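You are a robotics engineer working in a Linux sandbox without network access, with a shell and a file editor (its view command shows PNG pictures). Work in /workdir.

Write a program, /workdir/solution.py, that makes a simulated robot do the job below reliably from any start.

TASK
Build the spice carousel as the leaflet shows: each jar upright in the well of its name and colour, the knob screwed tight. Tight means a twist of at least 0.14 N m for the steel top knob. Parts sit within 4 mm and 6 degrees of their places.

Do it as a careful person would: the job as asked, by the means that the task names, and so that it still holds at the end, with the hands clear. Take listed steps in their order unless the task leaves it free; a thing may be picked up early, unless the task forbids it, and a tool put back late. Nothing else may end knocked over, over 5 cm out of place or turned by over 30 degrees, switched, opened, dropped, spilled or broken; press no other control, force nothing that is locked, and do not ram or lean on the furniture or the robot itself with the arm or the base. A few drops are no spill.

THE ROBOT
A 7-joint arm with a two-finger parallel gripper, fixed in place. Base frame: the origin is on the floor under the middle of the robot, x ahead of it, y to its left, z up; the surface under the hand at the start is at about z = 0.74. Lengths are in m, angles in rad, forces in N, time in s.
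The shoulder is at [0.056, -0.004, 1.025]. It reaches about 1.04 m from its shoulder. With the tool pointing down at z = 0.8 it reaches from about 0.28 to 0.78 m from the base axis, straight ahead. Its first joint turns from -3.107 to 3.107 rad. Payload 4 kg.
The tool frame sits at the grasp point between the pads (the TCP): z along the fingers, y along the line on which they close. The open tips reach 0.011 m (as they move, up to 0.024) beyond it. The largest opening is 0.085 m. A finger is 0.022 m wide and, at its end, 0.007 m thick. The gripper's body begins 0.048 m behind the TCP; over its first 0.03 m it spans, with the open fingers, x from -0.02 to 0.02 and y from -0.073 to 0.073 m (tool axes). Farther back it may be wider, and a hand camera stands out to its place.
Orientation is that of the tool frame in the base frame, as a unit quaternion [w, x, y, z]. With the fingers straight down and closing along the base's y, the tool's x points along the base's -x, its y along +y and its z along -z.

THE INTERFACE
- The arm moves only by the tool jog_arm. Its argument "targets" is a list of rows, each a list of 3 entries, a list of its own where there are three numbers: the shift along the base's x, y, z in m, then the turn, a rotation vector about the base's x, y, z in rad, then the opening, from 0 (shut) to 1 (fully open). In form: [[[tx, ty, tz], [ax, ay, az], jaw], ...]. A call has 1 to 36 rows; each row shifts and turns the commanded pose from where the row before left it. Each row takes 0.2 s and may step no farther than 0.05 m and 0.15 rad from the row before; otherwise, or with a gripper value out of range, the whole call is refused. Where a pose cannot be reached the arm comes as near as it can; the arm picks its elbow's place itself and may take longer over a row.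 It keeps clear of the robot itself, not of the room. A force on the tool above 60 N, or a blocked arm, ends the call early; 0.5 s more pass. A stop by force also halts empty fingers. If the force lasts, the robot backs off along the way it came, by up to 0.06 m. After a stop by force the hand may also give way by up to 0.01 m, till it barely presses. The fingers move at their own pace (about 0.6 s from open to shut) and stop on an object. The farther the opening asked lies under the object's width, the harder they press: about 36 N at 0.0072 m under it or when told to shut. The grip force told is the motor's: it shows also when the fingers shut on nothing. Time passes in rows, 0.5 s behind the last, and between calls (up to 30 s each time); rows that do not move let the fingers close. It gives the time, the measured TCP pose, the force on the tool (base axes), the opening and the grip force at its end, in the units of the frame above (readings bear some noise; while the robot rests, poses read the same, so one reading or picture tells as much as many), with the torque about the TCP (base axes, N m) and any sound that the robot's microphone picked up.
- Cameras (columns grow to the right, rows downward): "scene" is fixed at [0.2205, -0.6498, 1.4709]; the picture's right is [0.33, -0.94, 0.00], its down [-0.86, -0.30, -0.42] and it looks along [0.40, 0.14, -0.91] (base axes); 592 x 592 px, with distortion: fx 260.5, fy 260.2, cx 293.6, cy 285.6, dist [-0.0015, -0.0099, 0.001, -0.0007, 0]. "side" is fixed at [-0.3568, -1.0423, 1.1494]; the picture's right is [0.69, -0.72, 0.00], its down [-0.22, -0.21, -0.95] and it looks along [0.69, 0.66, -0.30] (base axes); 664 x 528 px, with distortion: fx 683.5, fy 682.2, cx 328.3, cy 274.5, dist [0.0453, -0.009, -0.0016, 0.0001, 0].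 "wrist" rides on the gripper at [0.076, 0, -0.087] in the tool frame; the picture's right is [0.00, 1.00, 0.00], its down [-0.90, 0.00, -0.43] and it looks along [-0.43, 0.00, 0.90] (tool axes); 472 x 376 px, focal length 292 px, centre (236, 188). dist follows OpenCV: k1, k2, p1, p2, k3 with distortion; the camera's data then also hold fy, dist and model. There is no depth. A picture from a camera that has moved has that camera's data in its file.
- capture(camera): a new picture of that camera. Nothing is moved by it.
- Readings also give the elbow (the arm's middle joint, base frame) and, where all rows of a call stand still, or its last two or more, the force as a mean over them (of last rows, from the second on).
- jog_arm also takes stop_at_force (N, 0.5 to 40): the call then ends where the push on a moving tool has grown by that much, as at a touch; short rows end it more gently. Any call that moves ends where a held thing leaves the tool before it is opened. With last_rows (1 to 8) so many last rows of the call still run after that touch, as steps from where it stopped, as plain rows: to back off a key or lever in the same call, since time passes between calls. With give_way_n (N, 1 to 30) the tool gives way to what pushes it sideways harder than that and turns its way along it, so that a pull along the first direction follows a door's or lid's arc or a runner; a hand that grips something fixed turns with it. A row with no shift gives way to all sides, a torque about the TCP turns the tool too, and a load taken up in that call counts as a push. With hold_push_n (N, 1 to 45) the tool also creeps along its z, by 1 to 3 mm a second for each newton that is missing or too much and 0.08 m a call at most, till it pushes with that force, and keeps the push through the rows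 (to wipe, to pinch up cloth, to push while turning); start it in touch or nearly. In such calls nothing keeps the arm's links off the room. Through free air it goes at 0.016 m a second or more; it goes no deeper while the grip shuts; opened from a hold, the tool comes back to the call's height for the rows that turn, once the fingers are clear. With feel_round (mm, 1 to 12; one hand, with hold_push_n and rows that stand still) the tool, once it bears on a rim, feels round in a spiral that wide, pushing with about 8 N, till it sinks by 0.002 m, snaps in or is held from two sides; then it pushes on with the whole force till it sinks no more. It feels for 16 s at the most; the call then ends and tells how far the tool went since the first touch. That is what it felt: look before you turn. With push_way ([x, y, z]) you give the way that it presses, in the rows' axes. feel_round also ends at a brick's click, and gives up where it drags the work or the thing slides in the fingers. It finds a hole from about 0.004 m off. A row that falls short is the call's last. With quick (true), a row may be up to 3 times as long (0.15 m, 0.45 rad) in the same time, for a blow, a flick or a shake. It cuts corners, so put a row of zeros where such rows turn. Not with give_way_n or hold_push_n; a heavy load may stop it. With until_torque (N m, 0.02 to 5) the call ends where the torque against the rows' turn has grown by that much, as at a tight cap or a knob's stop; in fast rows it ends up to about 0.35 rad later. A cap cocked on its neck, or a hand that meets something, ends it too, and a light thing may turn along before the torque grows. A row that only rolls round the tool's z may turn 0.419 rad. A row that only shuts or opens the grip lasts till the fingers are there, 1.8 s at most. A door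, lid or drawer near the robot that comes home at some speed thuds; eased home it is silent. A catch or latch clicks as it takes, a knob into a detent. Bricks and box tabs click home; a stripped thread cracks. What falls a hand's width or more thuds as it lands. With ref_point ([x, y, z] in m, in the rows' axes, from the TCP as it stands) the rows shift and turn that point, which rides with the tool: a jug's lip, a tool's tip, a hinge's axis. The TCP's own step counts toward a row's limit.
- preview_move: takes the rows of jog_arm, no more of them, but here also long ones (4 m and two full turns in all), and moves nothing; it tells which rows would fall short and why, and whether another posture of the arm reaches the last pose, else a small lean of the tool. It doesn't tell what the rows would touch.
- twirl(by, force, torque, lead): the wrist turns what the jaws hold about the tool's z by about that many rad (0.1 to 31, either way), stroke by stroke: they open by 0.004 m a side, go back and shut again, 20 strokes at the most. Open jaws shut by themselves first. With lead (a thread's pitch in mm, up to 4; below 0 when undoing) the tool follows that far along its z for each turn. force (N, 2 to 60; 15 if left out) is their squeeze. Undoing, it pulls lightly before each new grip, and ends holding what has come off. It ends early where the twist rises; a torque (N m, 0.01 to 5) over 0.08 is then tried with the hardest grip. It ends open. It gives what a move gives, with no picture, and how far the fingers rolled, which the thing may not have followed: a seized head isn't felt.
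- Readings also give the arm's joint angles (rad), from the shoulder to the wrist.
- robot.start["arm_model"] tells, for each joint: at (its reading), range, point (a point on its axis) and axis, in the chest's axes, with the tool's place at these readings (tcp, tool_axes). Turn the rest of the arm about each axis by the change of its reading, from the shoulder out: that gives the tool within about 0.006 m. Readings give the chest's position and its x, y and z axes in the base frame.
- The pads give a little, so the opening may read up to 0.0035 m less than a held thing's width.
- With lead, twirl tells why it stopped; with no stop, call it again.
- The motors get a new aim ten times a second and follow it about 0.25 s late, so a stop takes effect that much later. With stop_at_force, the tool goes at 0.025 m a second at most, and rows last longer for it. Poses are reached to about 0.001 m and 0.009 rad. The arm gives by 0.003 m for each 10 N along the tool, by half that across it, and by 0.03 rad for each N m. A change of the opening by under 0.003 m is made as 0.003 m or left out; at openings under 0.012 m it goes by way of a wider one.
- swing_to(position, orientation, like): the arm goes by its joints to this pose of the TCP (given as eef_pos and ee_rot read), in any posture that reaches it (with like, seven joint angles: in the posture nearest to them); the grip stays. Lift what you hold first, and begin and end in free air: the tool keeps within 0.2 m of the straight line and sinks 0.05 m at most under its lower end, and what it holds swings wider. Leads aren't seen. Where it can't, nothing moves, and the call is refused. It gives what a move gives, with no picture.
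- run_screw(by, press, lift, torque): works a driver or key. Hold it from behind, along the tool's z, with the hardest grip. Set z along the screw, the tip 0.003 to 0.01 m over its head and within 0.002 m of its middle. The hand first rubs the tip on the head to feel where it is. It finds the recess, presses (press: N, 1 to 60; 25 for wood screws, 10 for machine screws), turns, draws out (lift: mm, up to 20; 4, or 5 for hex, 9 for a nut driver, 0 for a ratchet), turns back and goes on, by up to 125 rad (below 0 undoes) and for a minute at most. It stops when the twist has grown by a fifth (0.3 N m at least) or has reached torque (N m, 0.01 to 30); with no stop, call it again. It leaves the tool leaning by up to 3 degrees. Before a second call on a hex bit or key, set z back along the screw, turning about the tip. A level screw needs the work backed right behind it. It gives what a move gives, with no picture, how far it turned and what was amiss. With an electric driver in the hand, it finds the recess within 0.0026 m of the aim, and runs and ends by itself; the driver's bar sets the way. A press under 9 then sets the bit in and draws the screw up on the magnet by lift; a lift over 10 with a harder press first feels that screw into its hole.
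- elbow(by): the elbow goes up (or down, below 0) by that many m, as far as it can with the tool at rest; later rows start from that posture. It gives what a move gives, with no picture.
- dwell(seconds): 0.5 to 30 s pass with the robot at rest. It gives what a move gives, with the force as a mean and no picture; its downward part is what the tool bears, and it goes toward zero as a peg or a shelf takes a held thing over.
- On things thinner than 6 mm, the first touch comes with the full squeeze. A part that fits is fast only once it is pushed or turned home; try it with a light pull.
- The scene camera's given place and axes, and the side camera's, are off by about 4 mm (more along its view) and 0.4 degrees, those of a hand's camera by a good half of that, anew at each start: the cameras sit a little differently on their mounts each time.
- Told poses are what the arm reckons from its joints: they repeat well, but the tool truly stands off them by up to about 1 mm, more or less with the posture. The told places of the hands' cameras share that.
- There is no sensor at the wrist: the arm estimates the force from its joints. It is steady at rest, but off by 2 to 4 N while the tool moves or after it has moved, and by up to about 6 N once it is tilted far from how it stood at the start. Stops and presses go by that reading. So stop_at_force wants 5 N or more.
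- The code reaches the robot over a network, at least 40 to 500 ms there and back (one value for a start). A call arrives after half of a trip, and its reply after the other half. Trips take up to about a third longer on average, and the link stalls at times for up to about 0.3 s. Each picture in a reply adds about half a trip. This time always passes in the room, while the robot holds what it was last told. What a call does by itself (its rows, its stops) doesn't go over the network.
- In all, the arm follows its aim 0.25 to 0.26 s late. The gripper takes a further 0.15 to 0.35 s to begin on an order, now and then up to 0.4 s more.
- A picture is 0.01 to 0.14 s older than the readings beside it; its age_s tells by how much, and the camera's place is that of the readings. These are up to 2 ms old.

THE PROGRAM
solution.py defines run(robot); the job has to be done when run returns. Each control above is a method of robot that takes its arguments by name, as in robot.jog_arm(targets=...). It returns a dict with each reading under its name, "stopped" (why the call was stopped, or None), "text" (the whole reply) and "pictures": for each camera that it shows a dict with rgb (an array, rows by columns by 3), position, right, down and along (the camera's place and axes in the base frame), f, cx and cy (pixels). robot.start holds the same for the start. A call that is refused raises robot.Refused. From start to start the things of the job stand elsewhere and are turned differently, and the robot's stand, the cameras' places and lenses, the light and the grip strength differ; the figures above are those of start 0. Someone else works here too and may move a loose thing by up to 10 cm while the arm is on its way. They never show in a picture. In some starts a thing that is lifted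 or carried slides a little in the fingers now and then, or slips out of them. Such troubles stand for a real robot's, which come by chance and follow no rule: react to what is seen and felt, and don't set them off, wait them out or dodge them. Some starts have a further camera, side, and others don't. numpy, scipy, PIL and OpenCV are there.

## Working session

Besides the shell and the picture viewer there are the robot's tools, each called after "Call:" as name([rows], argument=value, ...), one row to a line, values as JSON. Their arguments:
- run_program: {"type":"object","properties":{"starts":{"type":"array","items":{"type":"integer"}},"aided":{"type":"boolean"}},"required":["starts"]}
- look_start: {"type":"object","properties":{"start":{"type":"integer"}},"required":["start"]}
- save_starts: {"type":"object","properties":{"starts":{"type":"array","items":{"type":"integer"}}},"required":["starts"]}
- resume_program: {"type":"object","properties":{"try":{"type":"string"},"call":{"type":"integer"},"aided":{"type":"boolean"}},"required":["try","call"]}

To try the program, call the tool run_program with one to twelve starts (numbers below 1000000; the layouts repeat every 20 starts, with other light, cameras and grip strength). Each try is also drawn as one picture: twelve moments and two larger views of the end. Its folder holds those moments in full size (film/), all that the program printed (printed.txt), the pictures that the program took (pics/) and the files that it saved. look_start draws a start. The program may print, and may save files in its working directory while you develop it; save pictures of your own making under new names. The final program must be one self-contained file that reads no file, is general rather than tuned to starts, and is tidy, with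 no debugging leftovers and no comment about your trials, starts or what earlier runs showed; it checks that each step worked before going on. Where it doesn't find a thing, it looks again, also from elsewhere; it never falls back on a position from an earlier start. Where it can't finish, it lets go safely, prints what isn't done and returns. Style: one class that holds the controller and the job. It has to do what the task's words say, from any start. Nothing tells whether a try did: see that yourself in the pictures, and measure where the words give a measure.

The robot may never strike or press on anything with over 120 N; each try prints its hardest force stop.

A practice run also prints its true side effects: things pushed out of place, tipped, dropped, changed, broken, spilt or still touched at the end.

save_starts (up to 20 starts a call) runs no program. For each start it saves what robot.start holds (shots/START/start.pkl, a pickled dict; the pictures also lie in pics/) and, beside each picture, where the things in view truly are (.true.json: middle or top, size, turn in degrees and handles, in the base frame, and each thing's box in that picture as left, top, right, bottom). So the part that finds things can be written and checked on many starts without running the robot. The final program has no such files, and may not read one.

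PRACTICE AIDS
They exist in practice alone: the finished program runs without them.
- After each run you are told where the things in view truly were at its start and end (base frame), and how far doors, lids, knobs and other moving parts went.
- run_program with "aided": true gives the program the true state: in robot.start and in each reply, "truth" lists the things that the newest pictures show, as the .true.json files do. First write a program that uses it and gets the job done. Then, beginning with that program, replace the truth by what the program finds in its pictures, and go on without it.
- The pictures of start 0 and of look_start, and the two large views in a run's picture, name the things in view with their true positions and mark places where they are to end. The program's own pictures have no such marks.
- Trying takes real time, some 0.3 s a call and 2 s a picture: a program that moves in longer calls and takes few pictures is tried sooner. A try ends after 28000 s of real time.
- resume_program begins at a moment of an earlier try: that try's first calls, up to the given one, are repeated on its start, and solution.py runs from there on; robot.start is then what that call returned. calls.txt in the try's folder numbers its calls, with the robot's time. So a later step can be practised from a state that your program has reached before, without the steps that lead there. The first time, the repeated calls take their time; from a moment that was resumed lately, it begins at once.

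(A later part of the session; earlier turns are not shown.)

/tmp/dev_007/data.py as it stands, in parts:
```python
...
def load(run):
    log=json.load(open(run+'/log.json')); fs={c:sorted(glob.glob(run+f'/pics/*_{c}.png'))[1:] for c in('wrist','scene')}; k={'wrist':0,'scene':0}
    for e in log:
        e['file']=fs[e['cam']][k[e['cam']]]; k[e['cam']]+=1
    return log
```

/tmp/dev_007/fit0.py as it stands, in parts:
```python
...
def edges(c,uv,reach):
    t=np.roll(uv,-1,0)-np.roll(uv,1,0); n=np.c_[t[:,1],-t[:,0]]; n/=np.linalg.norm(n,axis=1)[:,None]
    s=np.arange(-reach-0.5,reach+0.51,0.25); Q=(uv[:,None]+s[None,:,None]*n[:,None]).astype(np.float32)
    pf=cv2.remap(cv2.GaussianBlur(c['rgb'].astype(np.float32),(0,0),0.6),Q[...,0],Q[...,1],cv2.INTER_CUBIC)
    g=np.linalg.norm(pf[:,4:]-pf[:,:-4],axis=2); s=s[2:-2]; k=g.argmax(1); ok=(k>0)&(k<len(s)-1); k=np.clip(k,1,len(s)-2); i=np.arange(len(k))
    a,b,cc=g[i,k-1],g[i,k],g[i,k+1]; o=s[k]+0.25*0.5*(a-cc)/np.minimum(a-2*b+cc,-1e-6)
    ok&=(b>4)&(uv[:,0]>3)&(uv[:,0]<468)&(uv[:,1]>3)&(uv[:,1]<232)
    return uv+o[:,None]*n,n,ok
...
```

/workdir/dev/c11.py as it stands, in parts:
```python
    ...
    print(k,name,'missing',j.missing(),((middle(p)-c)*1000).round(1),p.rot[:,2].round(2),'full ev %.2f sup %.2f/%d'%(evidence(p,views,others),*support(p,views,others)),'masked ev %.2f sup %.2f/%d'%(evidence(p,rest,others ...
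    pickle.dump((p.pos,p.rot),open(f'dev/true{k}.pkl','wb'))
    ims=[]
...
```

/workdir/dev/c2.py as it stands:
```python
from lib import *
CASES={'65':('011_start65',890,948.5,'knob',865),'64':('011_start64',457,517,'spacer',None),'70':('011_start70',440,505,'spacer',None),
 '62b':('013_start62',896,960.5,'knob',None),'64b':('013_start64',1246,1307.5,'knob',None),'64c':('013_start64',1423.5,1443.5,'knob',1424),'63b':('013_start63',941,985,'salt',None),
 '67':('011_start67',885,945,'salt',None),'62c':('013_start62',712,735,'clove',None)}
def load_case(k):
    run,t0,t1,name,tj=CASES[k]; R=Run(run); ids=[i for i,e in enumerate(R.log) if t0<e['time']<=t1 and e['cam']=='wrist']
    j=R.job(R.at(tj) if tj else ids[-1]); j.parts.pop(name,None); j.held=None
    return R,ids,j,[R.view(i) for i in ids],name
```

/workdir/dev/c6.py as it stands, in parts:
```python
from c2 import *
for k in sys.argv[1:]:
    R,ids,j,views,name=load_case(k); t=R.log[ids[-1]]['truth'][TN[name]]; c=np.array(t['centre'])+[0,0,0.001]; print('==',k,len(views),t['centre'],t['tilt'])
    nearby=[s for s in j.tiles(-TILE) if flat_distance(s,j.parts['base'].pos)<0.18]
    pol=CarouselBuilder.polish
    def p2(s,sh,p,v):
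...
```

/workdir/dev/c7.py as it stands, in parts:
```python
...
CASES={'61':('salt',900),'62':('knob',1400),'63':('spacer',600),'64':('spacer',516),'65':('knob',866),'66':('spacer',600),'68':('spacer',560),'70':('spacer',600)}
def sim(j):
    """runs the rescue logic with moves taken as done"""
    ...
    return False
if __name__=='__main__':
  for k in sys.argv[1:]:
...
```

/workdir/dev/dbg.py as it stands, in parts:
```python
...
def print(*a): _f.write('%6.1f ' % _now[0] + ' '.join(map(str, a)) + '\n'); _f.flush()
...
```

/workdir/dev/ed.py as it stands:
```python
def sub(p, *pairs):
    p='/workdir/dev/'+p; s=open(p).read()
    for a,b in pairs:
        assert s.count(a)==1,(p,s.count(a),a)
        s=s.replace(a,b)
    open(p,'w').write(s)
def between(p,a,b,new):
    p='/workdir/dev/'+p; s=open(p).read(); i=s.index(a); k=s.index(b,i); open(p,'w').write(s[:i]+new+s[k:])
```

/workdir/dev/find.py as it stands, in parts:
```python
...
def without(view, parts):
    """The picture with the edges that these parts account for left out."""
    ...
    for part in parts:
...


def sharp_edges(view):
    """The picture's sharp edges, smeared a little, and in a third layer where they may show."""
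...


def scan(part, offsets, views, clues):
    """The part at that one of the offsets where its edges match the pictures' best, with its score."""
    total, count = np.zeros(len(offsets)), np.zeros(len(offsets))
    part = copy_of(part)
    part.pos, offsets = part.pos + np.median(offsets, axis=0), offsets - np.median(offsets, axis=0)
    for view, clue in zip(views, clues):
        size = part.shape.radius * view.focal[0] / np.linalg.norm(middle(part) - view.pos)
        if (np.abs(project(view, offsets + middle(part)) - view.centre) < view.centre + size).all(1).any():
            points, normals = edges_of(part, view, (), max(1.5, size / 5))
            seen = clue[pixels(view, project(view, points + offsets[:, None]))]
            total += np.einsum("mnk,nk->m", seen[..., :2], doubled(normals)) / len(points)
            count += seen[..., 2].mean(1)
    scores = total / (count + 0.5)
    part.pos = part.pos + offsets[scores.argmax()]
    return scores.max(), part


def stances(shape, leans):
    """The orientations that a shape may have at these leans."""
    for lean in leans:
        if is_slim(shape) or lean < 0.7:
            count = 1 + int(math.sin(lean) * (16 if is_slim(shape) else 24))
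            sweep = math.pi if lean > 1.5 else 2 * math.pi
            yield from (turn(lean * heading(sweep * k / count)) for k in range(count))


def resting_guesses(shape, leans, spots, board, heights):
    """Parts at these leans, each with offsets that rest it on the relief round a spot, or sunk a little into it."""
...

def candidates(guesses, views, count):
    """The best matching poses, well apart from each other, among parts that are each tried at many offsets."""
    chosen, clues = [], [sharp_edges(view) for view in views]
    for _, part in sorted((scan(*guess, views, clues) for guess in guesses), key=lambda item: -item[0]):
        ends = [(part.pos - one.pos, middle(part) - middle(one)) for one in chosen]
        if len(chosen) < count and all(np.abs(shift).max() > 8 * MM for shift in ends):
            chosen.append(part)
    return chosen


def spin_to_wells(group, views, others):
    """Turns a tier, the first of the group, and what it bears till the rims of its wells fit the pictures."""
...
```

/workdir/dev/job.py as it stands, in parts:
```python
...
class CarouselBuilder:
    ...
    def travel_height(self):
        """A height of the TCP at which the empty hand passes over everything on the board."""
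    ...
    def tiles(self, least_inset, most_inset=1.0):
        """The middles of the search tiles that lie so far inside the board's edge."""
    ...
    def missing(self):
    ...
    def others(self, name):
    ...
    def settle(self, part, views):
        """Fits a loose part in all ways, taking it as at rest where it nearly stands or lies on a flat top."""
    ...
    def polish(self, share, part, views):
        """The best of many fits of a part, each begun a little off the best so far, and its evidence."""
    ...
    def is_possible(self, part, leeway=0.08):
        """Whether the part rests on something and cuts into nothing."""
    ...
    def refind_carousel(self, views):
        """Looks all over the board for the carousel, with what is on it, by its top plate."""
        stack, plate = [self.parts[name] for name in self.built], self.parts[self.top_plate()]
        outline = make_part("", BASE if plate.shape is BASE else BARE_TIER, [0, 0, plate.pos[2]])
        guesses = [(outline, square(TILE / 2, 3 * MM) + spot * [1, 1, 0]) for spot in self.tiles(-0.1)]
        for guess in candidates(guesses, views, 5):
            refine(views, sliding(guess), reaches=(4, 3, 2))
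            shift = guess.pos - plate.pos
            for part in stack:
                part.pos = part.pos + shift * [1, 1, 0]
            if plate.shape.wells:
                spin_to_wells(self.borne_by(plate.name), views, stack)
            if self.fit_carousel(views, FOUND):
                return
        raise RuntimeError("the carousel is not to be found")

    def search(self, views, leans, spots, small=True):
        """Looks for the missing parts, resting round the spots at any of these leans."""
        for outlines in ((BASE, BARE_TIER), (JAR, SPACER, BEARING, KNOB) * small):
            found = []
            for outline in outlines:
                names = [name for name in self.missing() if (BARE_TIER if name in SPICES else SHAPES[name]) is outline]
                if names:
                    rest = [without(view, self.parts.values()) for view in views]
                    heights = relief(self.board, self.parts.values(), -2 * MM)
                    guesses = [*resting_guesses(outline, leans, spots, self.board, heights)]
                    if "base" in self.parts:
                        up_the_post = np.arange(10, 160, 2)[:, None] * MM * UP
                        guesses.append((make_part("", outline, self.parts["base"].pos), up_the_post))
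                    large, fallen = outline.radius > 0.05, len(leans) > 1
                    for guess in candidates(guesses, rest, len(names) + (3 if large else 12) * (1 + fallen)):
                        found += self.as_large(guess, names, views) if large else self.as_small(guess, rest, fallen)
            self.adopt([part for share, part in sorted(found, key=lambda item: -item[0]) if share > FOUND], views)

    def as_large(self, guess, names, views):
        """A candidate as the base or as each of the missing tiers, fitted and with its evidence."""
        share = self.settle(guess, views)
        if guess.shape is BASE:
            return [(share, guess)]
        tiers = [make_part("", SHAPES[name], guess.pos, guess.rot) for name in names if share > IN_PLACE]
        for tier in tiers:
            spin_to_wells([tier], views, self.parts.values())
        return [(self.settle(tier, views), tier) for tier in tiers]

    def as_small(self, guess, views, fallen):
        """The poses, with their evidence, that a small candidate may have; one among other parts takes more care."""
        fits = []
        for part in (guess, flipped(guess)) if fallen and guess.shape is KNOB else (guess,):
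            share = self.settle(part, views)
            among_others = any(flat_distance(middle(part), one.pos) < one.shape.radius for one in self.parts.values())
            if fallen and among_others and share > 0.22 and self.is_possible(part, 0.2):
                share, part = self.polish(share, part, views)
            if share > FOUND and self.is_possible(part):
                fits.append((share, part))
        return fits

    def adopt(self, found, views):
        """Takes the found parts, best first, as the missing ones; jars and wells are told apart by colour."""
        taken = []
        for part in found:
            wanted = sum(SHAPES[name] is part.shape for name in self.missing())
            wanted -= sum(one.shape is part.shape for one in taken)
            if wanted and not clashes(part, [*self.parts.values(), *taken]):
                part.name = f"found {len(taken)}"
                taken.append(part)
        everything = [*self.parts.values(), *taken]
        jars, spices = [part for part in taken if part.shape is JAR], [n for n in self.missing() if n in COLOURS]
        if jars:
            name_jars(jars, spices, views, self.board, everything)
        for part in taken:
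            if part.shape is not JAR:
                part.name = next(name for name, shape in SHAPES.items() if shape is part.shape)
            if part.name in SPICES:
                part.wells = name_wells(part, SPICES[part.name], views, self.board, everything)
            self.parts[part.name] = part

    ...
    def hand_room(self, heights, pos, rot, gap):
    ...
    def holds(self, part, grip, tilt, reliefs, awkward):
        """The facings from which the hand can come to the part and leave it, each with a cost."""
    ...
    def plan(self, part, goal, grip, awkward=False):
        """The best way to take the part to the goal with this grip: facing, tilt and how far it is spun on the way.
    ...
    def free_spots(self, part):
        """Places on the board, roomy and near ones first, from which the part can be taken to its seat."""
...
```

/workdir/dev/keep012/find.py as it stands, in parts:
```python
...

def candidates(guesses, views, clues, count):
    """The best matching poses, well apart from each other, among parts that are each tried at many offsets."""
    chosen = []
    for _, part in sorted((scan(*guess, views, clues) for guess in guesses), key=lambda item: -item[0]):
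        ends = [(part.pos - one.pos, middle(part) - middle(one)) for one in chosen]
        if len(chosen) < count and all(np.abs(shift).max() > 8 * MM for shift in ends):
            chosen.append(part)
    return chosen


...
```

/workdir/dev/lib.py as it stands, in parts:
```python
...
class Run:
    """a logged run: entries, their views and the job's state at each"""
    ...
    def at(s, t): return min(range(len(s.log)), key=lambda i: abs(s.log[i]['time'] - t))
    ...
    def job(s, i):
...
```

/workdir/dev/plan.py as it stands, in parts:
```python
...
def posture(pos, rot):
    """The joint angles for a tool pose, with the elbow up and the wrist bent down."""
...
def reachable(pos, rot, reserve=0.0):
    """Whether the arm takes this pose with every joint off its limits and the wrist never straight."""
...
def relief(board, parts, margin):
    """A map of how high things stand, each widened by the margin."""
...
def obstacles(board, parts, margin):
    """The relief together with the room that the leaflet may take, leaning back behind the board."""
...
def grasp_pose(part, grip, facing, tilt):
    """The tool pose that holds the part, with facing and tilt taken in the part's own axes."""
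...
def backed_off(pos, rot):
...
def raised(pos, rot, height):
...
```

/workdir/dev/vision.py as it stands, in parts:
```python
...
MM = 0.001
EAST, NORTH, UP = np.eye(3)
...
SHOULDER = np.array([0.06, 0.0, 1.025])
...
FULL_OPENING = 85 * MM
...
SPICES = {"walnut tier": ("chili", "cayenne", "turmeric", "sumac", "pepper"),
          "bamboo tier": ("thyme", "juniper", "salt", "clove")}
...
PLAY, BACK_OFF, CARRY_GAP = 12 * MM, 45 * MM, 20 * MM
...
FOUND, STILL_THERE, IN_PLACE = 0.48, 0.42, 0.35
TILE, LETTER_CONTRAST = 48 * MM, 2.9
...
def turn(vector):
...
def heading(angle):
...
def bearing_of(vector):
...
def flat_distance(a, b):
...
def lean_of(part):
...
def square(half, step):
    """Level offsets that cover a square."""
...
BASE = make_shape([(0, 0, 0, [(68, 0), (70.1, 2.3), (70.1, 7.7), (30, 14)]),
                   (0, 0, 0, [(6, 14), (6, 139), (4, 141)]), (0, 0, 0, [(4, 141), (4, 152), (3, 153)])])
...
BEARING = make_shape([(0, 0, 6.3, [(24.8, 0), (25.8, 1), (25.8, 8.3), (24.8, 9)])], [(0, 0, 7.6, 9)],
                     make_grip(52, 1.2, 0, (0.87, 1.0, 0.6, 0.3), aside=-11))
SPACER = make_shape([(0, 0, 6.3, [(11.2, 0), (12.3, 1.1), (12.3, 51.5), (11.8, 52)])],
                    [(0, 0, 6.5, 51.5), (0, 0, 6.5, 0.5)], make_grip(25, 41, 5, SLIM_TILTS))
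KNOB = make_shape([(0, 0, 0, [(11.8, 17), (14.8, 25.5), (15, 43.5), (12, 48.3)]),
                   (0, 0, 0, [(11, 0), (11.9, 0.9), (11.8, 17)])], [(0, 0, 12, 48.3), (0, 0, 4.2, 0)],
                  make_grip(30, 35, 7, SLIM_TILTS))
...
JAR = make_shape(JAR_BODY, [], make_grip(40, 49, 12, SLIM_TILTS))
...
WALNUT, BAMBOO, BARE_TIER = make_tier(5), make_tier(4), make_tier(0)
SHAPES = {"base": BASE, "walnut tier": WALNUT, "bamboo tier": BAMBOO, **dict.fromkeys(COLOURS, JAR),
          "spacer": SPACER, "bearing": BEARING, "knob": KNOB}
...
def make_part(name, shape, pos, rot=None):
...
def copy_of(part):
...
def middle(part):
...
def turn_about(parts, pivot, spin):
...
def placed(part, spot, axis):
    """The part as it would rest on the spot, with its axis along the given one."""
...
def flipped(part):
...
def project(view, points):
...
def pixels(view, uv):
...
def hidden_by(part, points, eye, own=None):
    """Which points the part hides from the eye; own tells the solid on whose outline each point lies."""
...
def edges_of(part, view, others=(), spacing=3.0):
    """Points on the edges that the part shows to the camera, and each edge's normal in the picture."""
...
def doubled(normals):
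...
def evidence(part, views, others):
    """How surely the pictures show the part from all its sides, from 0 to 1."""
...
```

```bash
cd /workdir; cat > dev/c12.py <<'EOF'
from c2 import *
def scan2(part, offsets, views, clues, others=()):
    total, count = np.zeros(len(offsets)), np.zeros(len(offsets))
    part = copy_of(part)
    part.pos, offsets = part.pos + np.median(offsets, axis=0), offsets - np.median(offsets, axis=0)
    for view, clue in zip(views, clues):
        size = part.shape.radius * view.focal[0] / np.linalg.norm(middle(part) - view.pos)
        if (np.abs(project(view, offsets + middle(part)) - view.centre) < view.centre + size).all(1).any():
            points, normals = edges_of(part, view, (), max(1.5, size / 5))
            weights = np.full(len(points), 1 / len(points))
            for other in others:
                weights *= ~hidden_by(other, points, view.pos)
            seen = clue[pixels(view, project(view, points + offsets[:, None]))]
            total += np.einsum("mnk,nk->m", seen[..., :2], doubled(normals) * weights[:, None])
            count += seen[..., 2] @ weights
    scores = total / (count + 0.5)
    part.pos = part.pos + offsets[scores.argmax()]
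    return scores.max(), part
CUBE=np.array([*itertools.product(range(-2,3),repeat=3)])
def climb(part, views, clues, others):
    for step in (0.24, 0.16, 0.1, 0.06):
        trials = []
        for spin in square(step, step):
            trial = copy_of(part)
            turn_about([trial], middle(part), turn(part.rot @ spin))
            trials.append(scan2(trial, CUBE * step * 0.012, views, clues, others))
        score, part = max(trials, key=lambda item: item[0])
    return score, part
def dist(p,q):
    a=p.rot[:,2]@q.rot[:,2]
    return round(1000*np.linalg.norm(middle(p)-middle(q)),1), round(math.degrees(math.acos(min(1,abs(a))))), int(np.sign(a))
if __name__=='__main__':
  for k in sys.argv[1:]:
    R,ids,j,views,name=load_case(k); sh=SHAPES[name]; true=make_part(name,sh,*pickle.load(open(f'dev/true{k}.pkl','rb')))
    nearby=[s for s in j.tiles(-TILE) if flat_distance(s,j.parts['base'].pos)<0.18]
    rest=[without(v,j.parts.values()) for v in views]; others=j.others(name); clues=[sharp_edges(v) for v in rest]
    f=f'/tmp/cand{k}.pkl'; t0=time.time()
    if os.path.exists(f): cands=[make_part('',sh,*x) for x in pickle.load(open(f,'rb'))]
    else:
        heights = relief(j.board, j.parts.values(), -2 * MM)
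        cands=candidates([*resting_guesses(sh,(0,0.12,0.28,0.55,0.9,1.25,math.pi/2),nearby,j.board,heights)],rest,150)
        pickle.dump([(c.pos,c.rot) for c in cands],open(f,'wb'))
    print('==',k,'%.0fs'%(time.time()-t0),'true score %.3f occl %.3f'%(scan2(true,np.zeros((1,3)),rest,clues)[0],scan2(true,np.zeros((1,3)),rest,clues,others)[0]),'near:',[(i,dist(c,true)) for i,c in enumerate(cands) if dist(c,true)[0]<12][:8],flush=True)
    t0=time.time(); res=[(i,*climb(c,rest,clues,others)) for i,c in enumerate(cands[:40])]; res.sort(key=lambda r:-r[1]); print('   climb %.0fs'%(time.time()-t0))
    for i,s,p in res[:6]:
        d0=dist(p,true); e=j.settle(p,rest); print('   ',i,'%.3f'%s,d0,'->','%.2f'%e,dist(p,true),j.is_possible(p),flush=True)
EOF
(timeout 570 python3 dev/c12.py 65 64 70 > /tmp/a.txt 2>&1 &); timeout 570 python3 dev/c12.py 64b 64c 62b > /tmp/b.txt 2>&1; sleep 5; cat /tmp/a.txt /tmp/b.txt
```

```text
== 65 108s true score 0.222 occl 0.245 near: [(10, (np.float64(6.0), 2, -1)), (41, (np.float64(6.6), 2, -1)), (49, (np.float64(5.1), 19, 1)), (130, (np.float64(3.2), 20, -1)), (145, (np.float64(7.6), 19, 1))]
   climb 24s
    8 0.339 (np.float64(263.6), 76, -1) -> 0.39 (np.float64(259.1), 75, -1) True
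    23 0.308 (np.float64(286.4), 61, 1) -> 0.37 (np.float64(291.7), 50, 1) True
    3 0.275 (np.float64(64.4), 68, -1) -> 0.20 (np.float64(64.0), 67, -1) False
    13 0.255 (np.float64(227.4), 42, -1) -> 0.26 (np.float64(235.6), 47, -1) True
    15 0.254 (np.float64(240.2), 48, -1) -> 0.27 (np.float64(248.6), 46, -1) False
    21 0.254 (np.float64(61.1), 46, -1) -> 0.21 (np.float64(59.3), 51, -1) False
== 64 116s true score 0.219 occl 0.271 near: [(1, (np.float64(5.9), 16, 1)), (14, (np.float64(6.5), 10, -1)), (74, (np.float64(11.5), 13, 1)), (147, (np.float64(10.5), 52, 1))]
   climb 25s
    0 0.313 (np.float64(127.4), 78, -1) -> 0.22 (np.float64(133.0), 81, -1) False
    2 0.313 (np.float64(126.6), 77, -1) -> 0.21 (np.float64(131.0), 78, -1) False
    30 0.310 (np.float64(125.5), 68, 1) -> 0.21 (np.float64(129.2), 65, 1) False
    22 0.309 (np.float64(125.0), 66, -1) -> 0.20 (np.float64(128.5), 64, -1) False
    13 0.301 (np.float64(121.6), 79, -1) -> 0.18 (np.float64(127.5), 77, -1) False
    33 0.301 (np.float64(119.6), 66, -1) -> 0.19 (np.float64(127.3), 68, -1) False
== 64b 119s true score 0.364 occl 0.383 near: [(36, (np.float64(6.0), 15, 1)), (65, (np.float64(9.6), 8, 1)), (86, (np.float64(11.8), 18, 1)), (95, (np.float64(11.2), 36, 1)), (141, (np.float64(8.4), 61, 1))]
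   climb 28s
    36 0.382 (np.float64(0.8), 1, 1) -> 0.65 (np.float64(0.0), 0, 1) True
    9 0.287 (np.float64(94.4), 81, -1) -> 0.26 (np.float64(92.6), 82, -1) False
    11 0.284 (np.float64(93.7), 87, -1) -> 0.10 (np.float64(94.9), 82, -1) False
    15 0.283 (np.float64(94.2), 83, -1) -> 0.25 (np.float64(93.2), 80, -1) False
    34 0.272 (np.float64(55.0), 84, 1) -> 0.30 (np.float64(57.3), 85, -1) False
    7 0.270 (np.float64(55.7), 81, -1) -> 0.19 (np.float64(55.0), 78, -1) False
== 64c 68s true score 0.302 occl 0.319 near: [(26, (np.float64(6.7), 12, 1)), (67, (np.float64(4.9), 19, 1)), (71, (np.float64(11.3), 89, -1))]
   climb 10s
    26 0.360 (np.float64(2.3), 2, 1) -> 0.66 (np.float64(0.0), 0, 1) True
    21 0.339 (np.float64(97.3), 79, -1) -> 0.31 (np.float64(96.9), 86, -1) True
    5 0.339 (np.float64(97.9), 79, -1) -> 0.38 (np.float64(102.4), 61, -1) True
    36 0.339 (np.float64(97.8), 80, -1) -> 0.35 (np.float64(104.0), 63, -1) True
    20 0.338 (np.float64(96.7), 81, -1) -> 0.38 (np.float64(102.0), 63, -1) True
    25 0.337 (np.float64(98.5), 80, -1) -> 0.37 (np.float64(100.8), 61, -1) True
== 62b 95s true score 0.229 occl 0.229 near: [(0, (np.float64(5.7), 6, -1)), (2, (np.float64(8.8), 17, -1)), (6, (np.float64(9.0), 15, -1)), (10, (np.float64(11.6), 31, -1)), (13, (np.float64(8.1), 18, -1)), (15, (np.float64(11.6), 32, -1)), (22, (np.float64(11.2), 30, -1)), (34, (np.float64(10.6), 33, -1))]
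   climb 28s
    21 0.253 (np.float64(2.3), 2, -1) -> 0.38 (np.float64(2.5), 1, -1) True
    2 0.253 (np.float64(1.9), 3, -1) -> 0.39 (np.float64(2.4), 1, -1) True
    0 0.253 (np.float64(1.8), 1, -1) -> 0.38 (np.float64(2.5), 1, -1) True
    10 0.252 (np.float64(2.2), 4, -1) -> 0.42 (np.float64(1.5), 4, -1) True
    33 0.252 (np.float64(3.6), 3, -1) -> 0.39 (np.float64(2.4), 1, -1) True
    35 0.251 (np.float64(1.4), 3, -1) -> 0.38 (np.float64(2.4), 1, -1) True
```

```bash
cd /workdir; cat > dev/c13.py <<'EOF'
from c12 import *
for k in sys.argv[1:]:
    R,ids,j,views,name=load_case(k); sh=SHAPES[name]; true=make_part(name,sh,*pickle.load(open(f'dev/true{k}.pkl','rb')))
    rest=[without(v,j.parts.values()) for v in views]; others=j.others(name); clues=[sharp_edges(v) for v in rest]
    cands=[make_part('',sh,*x) for x in pickle.load(open(f'/tmp/cand{k}.pkl','rb'))]; t0=time.time(); res=[]
    for i,c in enumerate(cands[:80]):
        s,p=climb(c,rest,clues,others)
        for q in (p,flipped(p)) if sh is KNOB else (p,):
            if q is not p: q=scan2(q,CUBE*0.0015,rest,clues,others)[1]
            d0=dist(q,true); q=copy_of(q); e=j.settle(q,rest); res.append((e,i,s,d0,q,j.is_possible(q)))
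    res.sort(key=lambda r:-r[0]); print('==',k,'%.0fs'%(time.time()-t0))
    for n,(e,i,s,d0,q,ok) in enumerate(res):
        if n<5 or dist(q,true)[0]<12: print('   ',n,i,'%.3f'%s,*d0,'->','%.2f'%e,*dist(q,true),ok,flush=True)
EOF
(timeout 570 python3 dev/c13.py 65 64 70 > /tmp/a.txt 2>&1 &); timeout 570 python3 dev/c13.py 64b 64c 62b > /tmp/b.txt 2>&1; sleep 25; cat /tmp/a.txt; cut -c1-70 /tmp/b.txt | head -40
```

```text
== 65 103s
    0 56 0.286 286.7 70 -1 -> 0.40 294.2 58 -1 True
    1 8 0.339 261.9 76 1 -> 0.39 257.3 77 1 True
    2 8 0.339 263.6 76 -1 -> 0.39 259.1 75 -1 True
    3 56 0.286 283.3 70 1 -> 0.38 291.0 53 1 True
    4 23 0.308 286.4 61 1 -> 0.37 291.7 50 1 True
    6 10 0.217 3.1 6 1 -> 0.34 4.3 3 1 True
    9 41 0.217 2.3 6 1 -> 0.33 4.3 3 1 True
    13 49 0.266 3.7 5 1 -> 0.32 4.3 2 1 True
    14 10 0.217 4.2 6 -1 -> 0.32 5.2 7 -1 True
    16 41 0.217 4.2 6 -1 -> 0.32 5.4 6 -1 True
    18 49 0.266 3.2 5 -1 -> 0.30 5.5 0 -1 True
== 64 79s
    0 14 0.286 1.9 3 -1 -> 0.49 3.1 5 -1 True
    1 1 0.281 2.2 5 1 -> 0.49 3.3 7 1 True
    2 74 0.286 2.0 9 1 -> 0.46 3.2 5 1 True
    3 11 0.284 10.2 9 1 -> 0.31 9.2 1 1 True
    4 12 0.143 95.9 87 1 -> 0.25 92.4 83 1 False
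== 70 69s
    0 0 0.316 1.3 10 -1 -> 0.55 1.0 3 -1 True
    1 24 0.313 1.5 8 1 -> 0.55 1.2 4 1 True
    2 14 0.314 1.9 9 -1 -> 0.54 1.1 4 -1 True
    3 18 0.309 1.8 9 -1 -> 0.54 1.2 4 -1 True
    4 2 0.310 1.7 9 1 -> 0.54 1.1 4 1 True
    5 25 0.264 8.6 16 -1 -> 0.42 7.8 28 -1 True
== 70 113s true score 0.243 occl 0.289 near: [(0, (np.float64(2.2), 9, -1)), (2, (np.float64(7.2), 26, 1)), (14, (np.float64(2.0), 11, -1)), (18, (np.float64(10.1), 9, -1)), (24, (np.float64(5.0), 26, 1)), (85, (np.float64(10.9), 34, -1)), (133, (np.float64(6.8), 17, -1))]
   climb 47s
    0 0.316 (np.float64(1.3), 10, -1) -> 0.55 (np.float64(1.0), 3, -1) True
    14 0.314 (np.float64(1.9), 9, -1) -> 0.54 (np.float64(1.1), 4, -1) True
    24 0.313 (np.float64(1.5), 8, 1) -> 0.55 (np.float64(1.2), 4, 1) True
    2 0.310 (np.float64(1.7), 9, 1) -> 0.54 (np.float64(1.1), 4, 1) True
    18 0.309 (np.float64(1.8), 9, -1) -> 0.54 (np.float64(1.2), 4, -1) True
    1 0.267 (np.float64(241.5), 73, -1) -> 0.22 (np.float64(250.3), 72, -1) False
== 64b 118s
    0 65 0.384 0.6 2 1 -> 0.67 0.1 0 1 True
    1 36 0.382 0.8 1 1 -> 0.65 0.0 0 1 True
    2 64 0.195 244.2 3 1 -> 0.39 245.8 3 1 False
    3 65 0.384 1.7 2 -1 -> 0.35 2.5 5 -1 True
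    4 61 0.166 13.7 88 1 -> 0.33 13.8 86 -1 False
    5 36 0.382 1.5 1 -1 -> 0.33 2.4 8 -1 True
== 64c 40s
    0 67 0.369 2.3 4 1 -> 0.66 0.1 0 1 True
    1 26 0.360 2.3 2 1 -> 0.66 0.0 0 1 True
    2 68 0.337 98.5 81 1 -> 0.44 101.5 83 1 False
    3 0 0.336 97.7 79 1 -> 0.40 101.4 83 1 False
    4 9 0.337 96.9 80 -1 -> 0.40 101.5 73 -1 True
    15 71 0.215 12.3 87 -1 -> 0.37 11.2 87 -1 True
    21 67 0.369 1.5 4 -1 -> 0.36 3.2 1 -1 True
    51 28 0.221 8.2 77 1 -> 0.31 6.2 69 1 True
    62 71 0.215 10.2 87 1 -> 0.29 9.8 87 1 True
    74 26 0.360 0.9 2 -1 -> 0.27 3.2 8 -1 True
== 62b 92s
    0 13 0.251 1.1 0 1 -> 0.49 0.1 0 1 True
    1 34 0.250 1.0 4 1 -> 0.49 0.2 0 1 True
    2 10 0.252 1.0 4 1 -> 0.48 0.3 0 1 True
    3 33 0.252 0.9 3 1 -> 0.48 0.2 0 1 True
    4 15 0.251 0.3 2 1 -> 0.48 0.1 0 1 True
    5 24 0.250 2.1 4 1 -> 0.48 0.2 0 1 True
    6 6 0.251 1.1 3 1 -> 0.48 0.2 0 1 True
    7 2 0.253 1.5 3 1 -> 0.48 0.3 0 1 True
    8 22 0.251 1.0 0 1 -> 0.48 0.2 0 1 True
    9 35 0.251 1.8 3 1 -> 0.48 0.2 0 1 True
    10 0 0.253 1.4 1 1 -> 0.48 0.2 0 1 True
    11 19 0.233 2.7 10 1 -> 0.48 0.5 0 1 True
    12 21 0.253 1.6 2 1 -> 0.48 0.2 0 1 True
    13 19 0.233 4.3 10 -1 -> 0.42 1.4 5 -1 True
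    14 34 0.250 2.4 4 -1 -> 0.42 1.5 4 -1 True
    15 24 0.250 2.2 4 -1 -> 0.42 1.5 4 -1 True
    16 10 0.252 2.2 4 -1 -> 0.42 1.5 4 -1 True
    17 53 0.229 5.3 13 -1 -> 0.41 1.4 5 -1 True
    18 2 0.253 1.9 3 -1 -> 0.39 2.4 1 -1 True
    19 33 0.252 3.6 3 -1 -> 0.39 2.4 1 -1 True
    20 0 0.253 1.8 1 -1 -> 0.38 2.5 1 -1 True
```

```bash
cd /workdir/dev; python3 - <<'EOF'
from ed import *
between('find.py','def scan(','def stances(','''def scan(part, offsets, views, clues, others=()):
    """The part at that one of the offsets where its edges match the pictures' best, with its score."""
    total, count = np.zeros(len(offsets)), np.zeros(len(offsets))
    part = copy_of(part)
    part.pos, offsets = part.pos + np.median(offsets, axis=0), offsets - np.median(offsets, axis=0)
    for view, clue in zip(views, clues):
        size = part.shape.radius * view.focal[0] / np.linalg.norm(middle(part) - view.pos)
        if (np.abs(project(view, offsets + middle(part)) - view.centre) < view.centre + size).all(1).any():
            points, normals = edges_of(part, view, (), max(1.5, size / 5))
            weights = np.full(len(points), 1 / len(points))
            for other in others:
                weights *= ~hidden_by(other, points, view.pos)
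            seen = clue[pixels(view, project(view, points + offsets[:, None]))]
            total += np.einsum("mnk,nk->m", seen[..., :2], doubled(normals) * weights[:, None])
            count += seen[..., 2] @ weights
    scores = total / (count + 0.5)
    part.pos = part.pos + offsets[scores.argmax()]
    return scores.max(), part


def climb(part, views, clues, others):
    """The part turned and shifted, in ever smaller steps, toward the best match of its edges."""
    shifts = np.array([*itertools.product(range(-2, 3), repeat=3)])
    for step in (0.24, 0.16, 0.1, 0.06):
        trials = []
        for spin in square(step, step):
            trial = copy_of(part)
            turn_about([trial], middle(part), turn(part.rot @ spin))
            trials.append(scan(trial, shifts * step * 12 * MM, views, clues, others))
        _, part = max(trials, key=lambda item: item[0])
    return part


''')
sub('find.py',('''def candidates(guesses, views, count):
    """The best matching poses, well apart from each other, among parts that are each tried at many offsets."""
    chosen, clues = [], [sharp_edges(view) for view in views]
''','''def candidates(guesses, views, clues, count):
    """The best matching poses, well apart from each other, among parts that are each tried at many offsets."""
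    chosen = []
'''))
sub('job.py',('for guess in candidates(guesses, views, 5):','for guess in candidates(guesses, views, [sharp_edges(view) for view in views], 5):'))
between('job.py','    def search(','    def adopt(','''    def search(self, views, leans, spots, small=True):
        """Looks for the missing parts, resting round the spots at any of these leans."""
        for outlines in ((BASE, BARE_TIER), (JAR, SPACER, BEARING, KNOB) * small):
            found = []
            for outline in outlines:
                names = [name for name in self.missing() if (BARE_TIER if name in SPICES else SHAPES[name]) is outline]
                if names:
                    found += self.fits_of(outline, names, views, leans, spots)
            self.adopt([part for share, part in sorted(found, key=lambda item: -item[0]) if share > FOUND], views)

    def fits_of(self, outline, names, views, leans, spots):
        """The poses, with their evidence, that missing parts of one outline may have."""
        known, fallen, fits = list(self.parts.values()), len(leans) > 1, []
        rest = [without(view, known) for view in views]
        clues = [sharp_edges(view) for view in rest]
        guesses = [*resting_guesses(outline, leans, spots, self.board, relief(self.board, known, -2 * MM))]
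        if "base" in self.parts:
            guesses.append((make_part("", outline, self.parts["base"].pos), np.arange(10, 160, 2)[:, None] * MM * UP))
        if outline in (BASE, BARE_TIER):
            for guess in candidates(guesses, rest, clues, len(names) + (6 if fallen else 3)):
                fits += self.as_large(guess, names, views)
        else:
            for guess in candidates(guesses, rest, clues, len(names) + (60 if fallen else 12)):
                fits += self.as_small(climb(guess, rest, clues, known) if fallen else guess, rest, fallen)
        return fits

    def as_large(self, guess, names, views):
        """A candidate as the base or as each of the missing tiers, fitted and with its evidence."""
        share = self.settle(guess, views)
        if guess.shape is BASE:
            return [(share, guess)]
        tiers = [make_part("", SHAPES[name], guess.pos, guess.rot) for name in names if share > IN_PLACE]
        for tier in tiers:
            spin_to_wells([tier], views, self.parts.values())
        return [(self.settle(tier, views), tier) for tier in tiers]

    def as_small(self, guess, views, fallen):
        """The poses, with their evidence, that a small candidate may have; a fallen one is fitted with more care."""
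        fits = []
        for part in (guess, flipped(guess)) if fallen and guess.shape is KNOB else (guess,):
            share = self.settle(part, views)
            among_others = any(flat_distance(middle(part), one.pos) < one.shape.radius for one in self.parts.values())
            if fallen and share > (0.3 if among_others else STILL_THERE) and self.is_possible(part, 0.2):
                share, part = self.polish(share, part, views)
            if share > FOUND and self.is_possible(part):
                fits.append((share, part))
        return fits

''')
sub('job.py',('if outline in (BASE, BARE_TIER):','if outline is BASE or outline is BARE_TIER:'))
EOF
cd /workdir; (timeout 575 python3 dev/c6.py 65 64 > /tmp/c6a.txt 2>&1 &); timeout 575 python3 dev/c6.py 64b 64c 62b > /tmp/c6b.txt 2>&1; sleep 2; cat /tmp/c6a.txt; grep -v polish /tmp/c6b.txt; grep -c polish /tmp/c6b.txt
```

```text
== 65 11 [0.416, -0.439, 0.878] 90
65 4s None
   polish 0.32 -> 0.37 [-1.1  2.7 -0.6] 94 True
   polish 0.34 -> 0.36 [ 0.3  2.4 -0.8] 91 True
   polish 0.32 -> 0.32 [1.2 3.9 3.6] 106 True
   polish 0.34 -> 0.37 [ 0.3  2.4 -0.8] 91 True
   polish 0.32 -> 0.37 [ 0.3  2.6 -1.2] 91 True
65 133s None
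== 64 12 [0.427, -0.436, 0.796] 102
64 3s None
   polish 0.49 -> 0.62 [ 0.1 -1.1  0.2] 103 True
   polish 0.31 -> 0.35 [-4.5 -8.2 11. ] 87 True
   polish 0.49 -> 0.66 [ 0.2 -1.   0.2] 78 True
64 134s (array([ 0.2, -1. ,  0.2]), array([-0.5 ,  0.84,  0.21]), np.float64(0.61))
== 64b 12 [0.42, -0.433, 0.886] 54
64b 4s None
64b 139s (array([ 0.5, -0.2,  0.7]), array([ 0.5 , -0.65,  0.58]), np.float64(0.67))
== 64c 7 [0.42, -0.432, 0.881] 70
64c 2s None
64c 122s (array([ 0.3, -0. ,  1.1]), array([ 0.51, -0.79,  0.33]), np.float64(0.7))
== 62b 12 [0.288, -0.451, 0.776] 180
62b 4s None
62b 197s (array([ 1.3, -0.7, -0.8]), array([-0.02,  0.02, -1.  ]), np.float64(0.5))
42
```

```bash
cd /workdir; python3 - <<'EOF'
s=open('dev/c7.py').read()
i=s.index("if __name__")
s=s[:i]+'''from c2 import load_case, CASES as C2
def case(k):
    if k in C2 and k not in CASES or k=='67':
        R,ids,j,views,name=load_case(k); j.parts[name]=make_part(name,SHAPES[name],*pickle.load(open(f'dev/true{k}.pkl','rb')))
        j.built=[n for n in j.built if n!=name]
    else:
        name,t=CASES[k]; R=Run('011_start'+k); i=R.at(t)
        if os.path.exists(f'dev/true{k}.pkl'):
            j=R.job(i); j.parts[name]=make_part(name,SHAPES[name],*pickle.load(open(f'dev/true{k}.pkl','rb')))
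        else: j=R.job(len(R.log)-1)
    j.held=None; j.target=name; return j,name
if __name__=='__main__':
  for k in sys.argv[1:]:
    j,name=case(k); p=j.parts[name]; print(k,name,(middle(p)-j.parts['base'].pos).round(3),round(lean_of(p),2),len(j.built))
    print('  ->',sim(j),flush=True)
'''
open('dev/c7.py','w').write(s)
EOF
(timeout 575 python3 dev/c7.py 65 62b 62c > /tmp/a.txt 2>&1 &); timeout 575 python3 dev/c7.py 63b 64b 67 > /tmp/b.txt 2>&1; sleep 2; cat /tmp/a.txt /tmp/b.txt
```

```text
65 knob [-0.047  0.007  0.126] 1.58 14
    cannot knob 7s
    aside thyme side tilt 0 moved 161 7s
    aside knob side tilt 1.3 moved 152 3s
    install thyme
    aside knob side tilt 1.5707963267948966 moved 0 2s
    aside knob side tilt 1.5707963267948966 moved 0 2s
    aside knob side tilt 1.5707963267948966 moved 0 2s
    aside knob side tilt 1.5707963267948966 moved 0 2s
    aside knob side tilt 1.5707963267948966 moved 0 2s
    aside knob side tilt 1.5707963267948966 moved 0 2s
    aside knob side tilt 1.5707963267948966 moved 0 2s
    aside knob side tilt 1.5707963267948966 moved 0 2s
    aside knob side tilt 1.5707963267948966 moved 0 2s
    aside knob side tilt 1.5707963267948966 moved 0 2s
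  -> False
62b knob [-0.159  0.003  0.022] 3.12 14
    cannot knob 4s
    the hand can't get at the knob
  -> False
63b salt [ 0.001 -0.114  0.02 ] 1.57 12
    cannot salt 9s
    the hand can't get at the salt
  -> False
64b knob [-0.031 -0.007  0.135] 0.96 14
    cannot knob 6s
    aside juniper side tilt 0 moved 129 6s
    aside knob side tilt 1.3 moved 164 2s
    install juniper
    aside knob side tilt 1.3 moved 0 2s
    aside knob side tilt 1.3 moved 0 2s
    aside knob side tilt 1.3 moved 0 2s
    aside knob side tilt 1.3 moved 0 2s
    aside knob side tilt 1.3 moved 0 2s
    aside knob side tilt 1.3 moved 0 2s
    aside knob side tilt 1.3 moved 0 2s
    aside knob side tilt 1.3 moved 0 2s
    aside knob side tilt 1.3 moved 0 2s
    aside knob side tilt 1.3 moved 0 2s
  -> False
67 salt [ 0.055 -0.01   0.138] 1.91 12
    aside salt side tilt -1.85 moved 180 8s
    aside salt side tilt 1.15 moved 0 5s
    install salt
  -> True
```

```bash
cd /workdir; cat > dev/c14.py <<'EOF'
from c7 import *
j,name=case(sys.argv[1]); p=j.parts[name]
spots=j.free_spots(p); print(spots)
reliefs=[obstacles(j.board,j.others(name),m*MM) for m in (2,5,9)]
for spot in spots[:3]:
  for ax in (-heading(bearing_of(spot-SHOULDER)),heading(bearing_of(spot-SHOULDER)+1.57),heading(bearing_of(spot-SHOULDER))):
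    q=placed(p,spot,ax); g=placed(q,spot,UP)
    print(spot,ax,[(t,list(j.holds(q,q.shape.grip,t,reliefs,False)),len(j.holds(g,q.shape.grip,t,reliefs,False))) for t in (0.7,0.9,1.15)], j.plan(q,g,q.shape.grip) is not None)
EOF
python3 dev/c14.py 65; python3 dev/c14.py 67
```

```text
[array([ 0.2648, -0.4551,  0.7533]), array([ 0.3003, -0.5564,  0.7533]), array([ 0.3347, -0.5899,  0.7533]), array([ 0.2658, -0.523 ,  0.7533]), array([ 0.2314, -0.4896,  0.7533])]
[ 0.2648 -0.4551  0.7533] [-0.4104  0.9119 -0.    ] [(0.7, [], 10), (0.9, [], 5), (1.15, [], 3)] False
[ 0.2648 -0.4551  0.7533] [0.9122 0.4096 0.    ] [(0.7, [], 10), (0.9, [], 5), (1.15, [], 3)] False
[ 0.2648 -0.4551  0.7533] [ 0.4104 -0.9119  0.    ] [(0.7, [], 10), (0.9, [], 5), (1.15, [], 3)] False
[ 0.3003 -0.5564  0.7533] [-0.3964  0.9181 -0.    ] [(0.7, [], 8), (0.9, [], 5), (1.15, [10], 4)] True
[ 0.3003 -0.5564  0.7533] [0.9184 0.3957 0.    ] [(0.7, [], 8), (0.9, [], 5), (1.15, [], 4)] False
[ 0.3003 -0.5564  0.7533] [ 0.3964 -0.9181  0.    ] [(0.7, [], 8), (0.9, [], 5), (1.15, [], 4)] False
[ 0.3347 -0.5899  0.7533] [-0.4222  0.9065 -0.    ] [(0.7, [], 7), (0.9, [], 6), (1.15, [], 4)] False
[ 0.3347 -0.5899  0.7533] [0.9069 0.4214 0.    ] [(0.7, [], 7), (0.9, [], 6), (1.15, [], 4)] False
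[ 0.3347 -0.5899  0.7533] [ 0.4222 -0.9065  0.    ] [(0.7, [], 7), (0.9, [], 6), (1.15, [], 4)] False
[array([ 0.6083, -0.3674,  0.7536]), array([ 0.575 , -0.3329,  0.7536]), array([ 0.5417, -0.2983,  0.7536]), array([ 0.6429, -0.3341,  0.7536]), array([ 0.5084, -0.2637,  0.7536])]
[ 0.6083 -0.3674  0.7536] [-0.8307  0.5567 -0.    ] [(0.7, [], 7), (0.9, [], 6), (1.15, [], 5)] False
[ 0.6083 -0.3674  0.7536] [0.5573 0.8303 0.    ] [(0.7, [], 7), (0.9, [5], 6), (1.15, [5], 5)] True
[ 0.6083 -0.3674  0.7536] [ 0.8307 -0.5567  0.    ] [(0.7, [], 7), (0.9, [], 6), (1.15, [], 5)] False
[ 0.575  -0.3329  0.7536] [-0.8398  0.5428 -0.    ] [(0.7, [], 8), (0.9, [], 6), (1.15, [], 4)] False
[ 0.575  -0.3329  0.7536] [0.5435 0.8394 0.    ] [(0.7, [], 8), (0.9, [5, 6], 6), (1.15, [5, 6], 4)] True
[ 0.575  -0.3329  0.7536] [ 0.8398 -0.5428  0.    ] [(0.7, [], 8), (0.9, [], 6), (1.15, [], 4)] False
[ 0.5417 -0.2983  0.7536] [-0.8502  0.5265 -0.    ] [(0.7, [], 11), (0.9, [], 6), (1.15, [], 3)] False
[ 0.5417 -0.2983  0.7536] [0.5272 0.8498 0.    ] [(0.7, [], 11), (0.9, [5, 6], 6), (1.15, [5, 6, 7], 3)] True
[ 0.5417 -0.2983  0.7536] [ 0.8502 -0.5265  0.    ] [(0.7, [], 11), (0.9, [], 6), (1.15, [], 3)] False
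```

```bash
cd /workdir; cat >> dev/c14.py <<'EOF'
for spot in spots[:2]:
  for da in (math.pi,2.4,1.57,0.8,0,-0.8,-1.57,-2.4):
    q=placed(p,spot,heading(bearing_of(spot-SHOULDER)+da)); grip=q.shape.grip; up=q.rot.T@UP; f0=bearing_of(up); out=[]
    for df in (0,0.09):
        pose=grasp_pose(q,grip,f0+df,1.15); back=backed_off(*pose); gap=grip.width+PLAY
        out.append(([reachable(*o,0.12) for o in (pose,back,raised(*back,j.travel_height()))],[round(1000*j.hand_room(reliefs[0],*h),1) for h in ((*pose,gap),(*back,gap),(*back,FULL_OPENING))]))
    print(da,posture(*pose)[3:].round(2),out)
EOF
python3 dev/c14.py 65 | tail -16 | sed 's/np.float64//g'
```

```text
3.141592653589793 [ 0.93 -2.89  2.68 -2.94] [([False, False, False], [(-332.0), (-373.1), (-373.1)]), ([False, False, False], [(-335.0), (-376.0), (-376.0)])]
2.4 [ 0.84  2.54  2.62 -2.76] [([False, False, False], [(-344.0), (-385.0), (-385.0)]), ([False, False, False], [(-347.0), (-387.9), (-387.9)])]
1.57 [ 0.    2.52  2.35 -1.72] [([False, False, False], [(-498.0), (-549.3), (-549.3)]), ([False, False, False], [(-501.1), (-552.2), (-552.2)])]
0.8 [ 0.    2.57  2.56 -1.01] [([False, False, False], [(-503.0), (-549.2), (-549.2)]), ([False, False, False], [(-502.7), (-549.8), (-549.8)])]
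0 [ 0.    2.99  2.7  -0.06] [([False, False, False], [(-344.0), (-385.1), (-385.1)]), ([False, False, False], [(-347.0), (-388.0), (-388.0)])]
-0.8 [ 0.   -2.73  2.65  1.01] [([False, False, False], [(-344.0), (-385.1), (-385.1)]), ([False, False, False], [(-347.1), (-388.0), (-388.0)])]
-1.57 [ 0.   -2.51  2.46  1.8 ] [([False, False, False], [(-344.0), (-385.1), (-385.1)]), ([False, False, False], [(-347.0), (-388.0), (-388.0)])]
-2.4 [ 0.63 -2.37  2.55  2.85] [([False, False, False], [(-332.1), (-373.1), (-373.1)]), ([False, False, False], [(-335.1), (-376.0), (-376.0)])]
3.141592653589793 [ 0.39 -3.01  2.25 -3.07] [([False, False, False], [(-344.0), (-385.1), (-385.1)]), ([False, False, False], [(-347.1), (-388.0), (-388.0)])]
2.4 [ 0.    2.83  2.06 -2.42] [([False, False, False], [(-487.7), (-533.9), (-533.9)]), ([False, False, False], [(-347.0), (-387.9), (-387.9)])]
1.57 [ 0.    2.57  2.26 -1.68] [([False, False, False], [(-508.1), (-554.3), (-554.3)]), ([False, False, False], [(-512.9), (-556.0), (-556.0)])]
0.8 [ 0.    2.62  2.48 -0.98] [([False, False, False], [(-397.6), (-489.0), (-489.0)]), ([False, False, False], [(-449.2), (-490.1), (-490.1)])]
0 [ 0.    3.    2.63 -0.05] [([False, False, False], [(-403.2), (-489.1), (-489.1)]), ([False, False, False], [(-425.4), (-516.7), (-516.7)])]
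-0.8 [ 0.   -2.77  2.57  0.98] [([False, False, False], [(-344.1), (-385.1), (-385.1)]), ([False, False, False], [(-347.1), (-388.0), (-388.0)])]
-1.57 [ 0.   -2.56  2.37  1.77] [([False, False, False], [(-344.0), (-385.1), (-385.1)]), ([False, False, False], [(-347.1), (-388.0), (-388.0)])]
-2.4 [ 0.   -2.67  2.14  2.5 ] [([False, False, False], [(-344.0), (-385.1), (-385.1)]), ([False, False, False], [(-347.1), (-388.0), (-388.0)])]
```

```bash
cd /workdir; sed -i 's/f0=bearing_of(up)/f0=bearing_of(-up)/' dev/c14.py; python3 dev/c14.py 65 | tail -16 | sed 's/np.float64//g'
```

```text
3.141592653589793 [2.16 2.19 0.14 0.92] [([False, False, False], [(5.3), (46.3), (56.8)]), ([False, False, False], [(2.8), (43.7), (52.2)])]
2.4 [1.92 0.91 0.52 1.34] [([True, True, True], [(5.3), (46.4), (56.9)]), ([True, True, True], [(2.8), (43.7), (52.3)])]
1.57 [1.48 0.45 1.02 1.03] [([True, True, True], [(-109.9), (-68.8), (-68.8)]), ([True, True, True], [(-106.2), (-70.7), (-70.7)])]
0.8 [1.12 0.19 1.38 0.61] [([True, True, True], [(-109.8), (-68.7), (-68.7)]), ([True, True, True], [(-108.4), (-68.1), (-68.1)])]
0 [ 1.01 -0.07  1.47  0.08] [([True, True, False], [(5.3), (46.3), (56.8)]), ([True, True, False], [(2.8), (43.7), (52.2)])]
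-0.8 [ 1.27 -0.32  1.22 -0.41] [([True, True, True], [(5.2), (46.3), (56.8)]), ([True, True, True], [(2.8), (43.7), (52.2)])]
-1.57 [ 1.69 -0.62  0.8  -0.78] [([True, True, True], [(5.3), (46.3), (56.8)]), ([True, True, True], [(2.8), (43.7), (52.9)])]
-2.4 [ 2.08 -1.33  0.3  -0.9 ] [([True, True, True], [(5.2), (46.3), (56.8)]), ([False, True, True], [(2.7), (43.6), (52.2)])]
3.141592653589793 [1.8  0.59 0.19 2.54] [([False, False, False], [(5.2), (46.3), (56.8)]), ([False, False, False], [(2.8), (43.7), (52.2)])]
2.4 [1.54 0.67 0.67 1.68] [([True, True, True], [(5.3), (0.8), (0.8)]), ([True, True, True], [(-8.4), (-40.0), (-40.0)])]
1.57 [0.98 0.41 1.28 1.2 ] [([True, True, True], [(-109.8), (-66.0), (-66.0)]), ([True, True, True], [(-109.7), (-62.6), (-62.6)])]
0.8 [0.19 0.21 1.89 0.73] [([True, False, False], [(5.3), (46.3), (56.8)]), ([False, False, False], [(2.8), (43.7), (52.2)])]
0 [ 0.   -0.08  2.05  0.03] [([False, False, False], [(5.2), (46.3), (56.8)]), ([False, False, False], [(2.8), (43.7), (52.2)])]
-0.8 [ 0.63 -0.31  1.57 -0.56] [([True, False, False], [(5.2), (46.3), (56.8)]), ([True, True, False], [(2.7), (43.6), (52.2)])]
-1.57 [ 1.25 -0.52  0.99 -1.  ] [([True, True, True], [(5.2), (46.3), (56.8)]), ([True, True, True], [(2.8), (43.7), (52.2)])]
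-2.4 [ 1.71 -0.76  0.4  -1.55] [([True, True, True], [(5.2), (46.3), (56.8)]), ([True, True, True], [(2.7), (43.7), (52.2)])]
```

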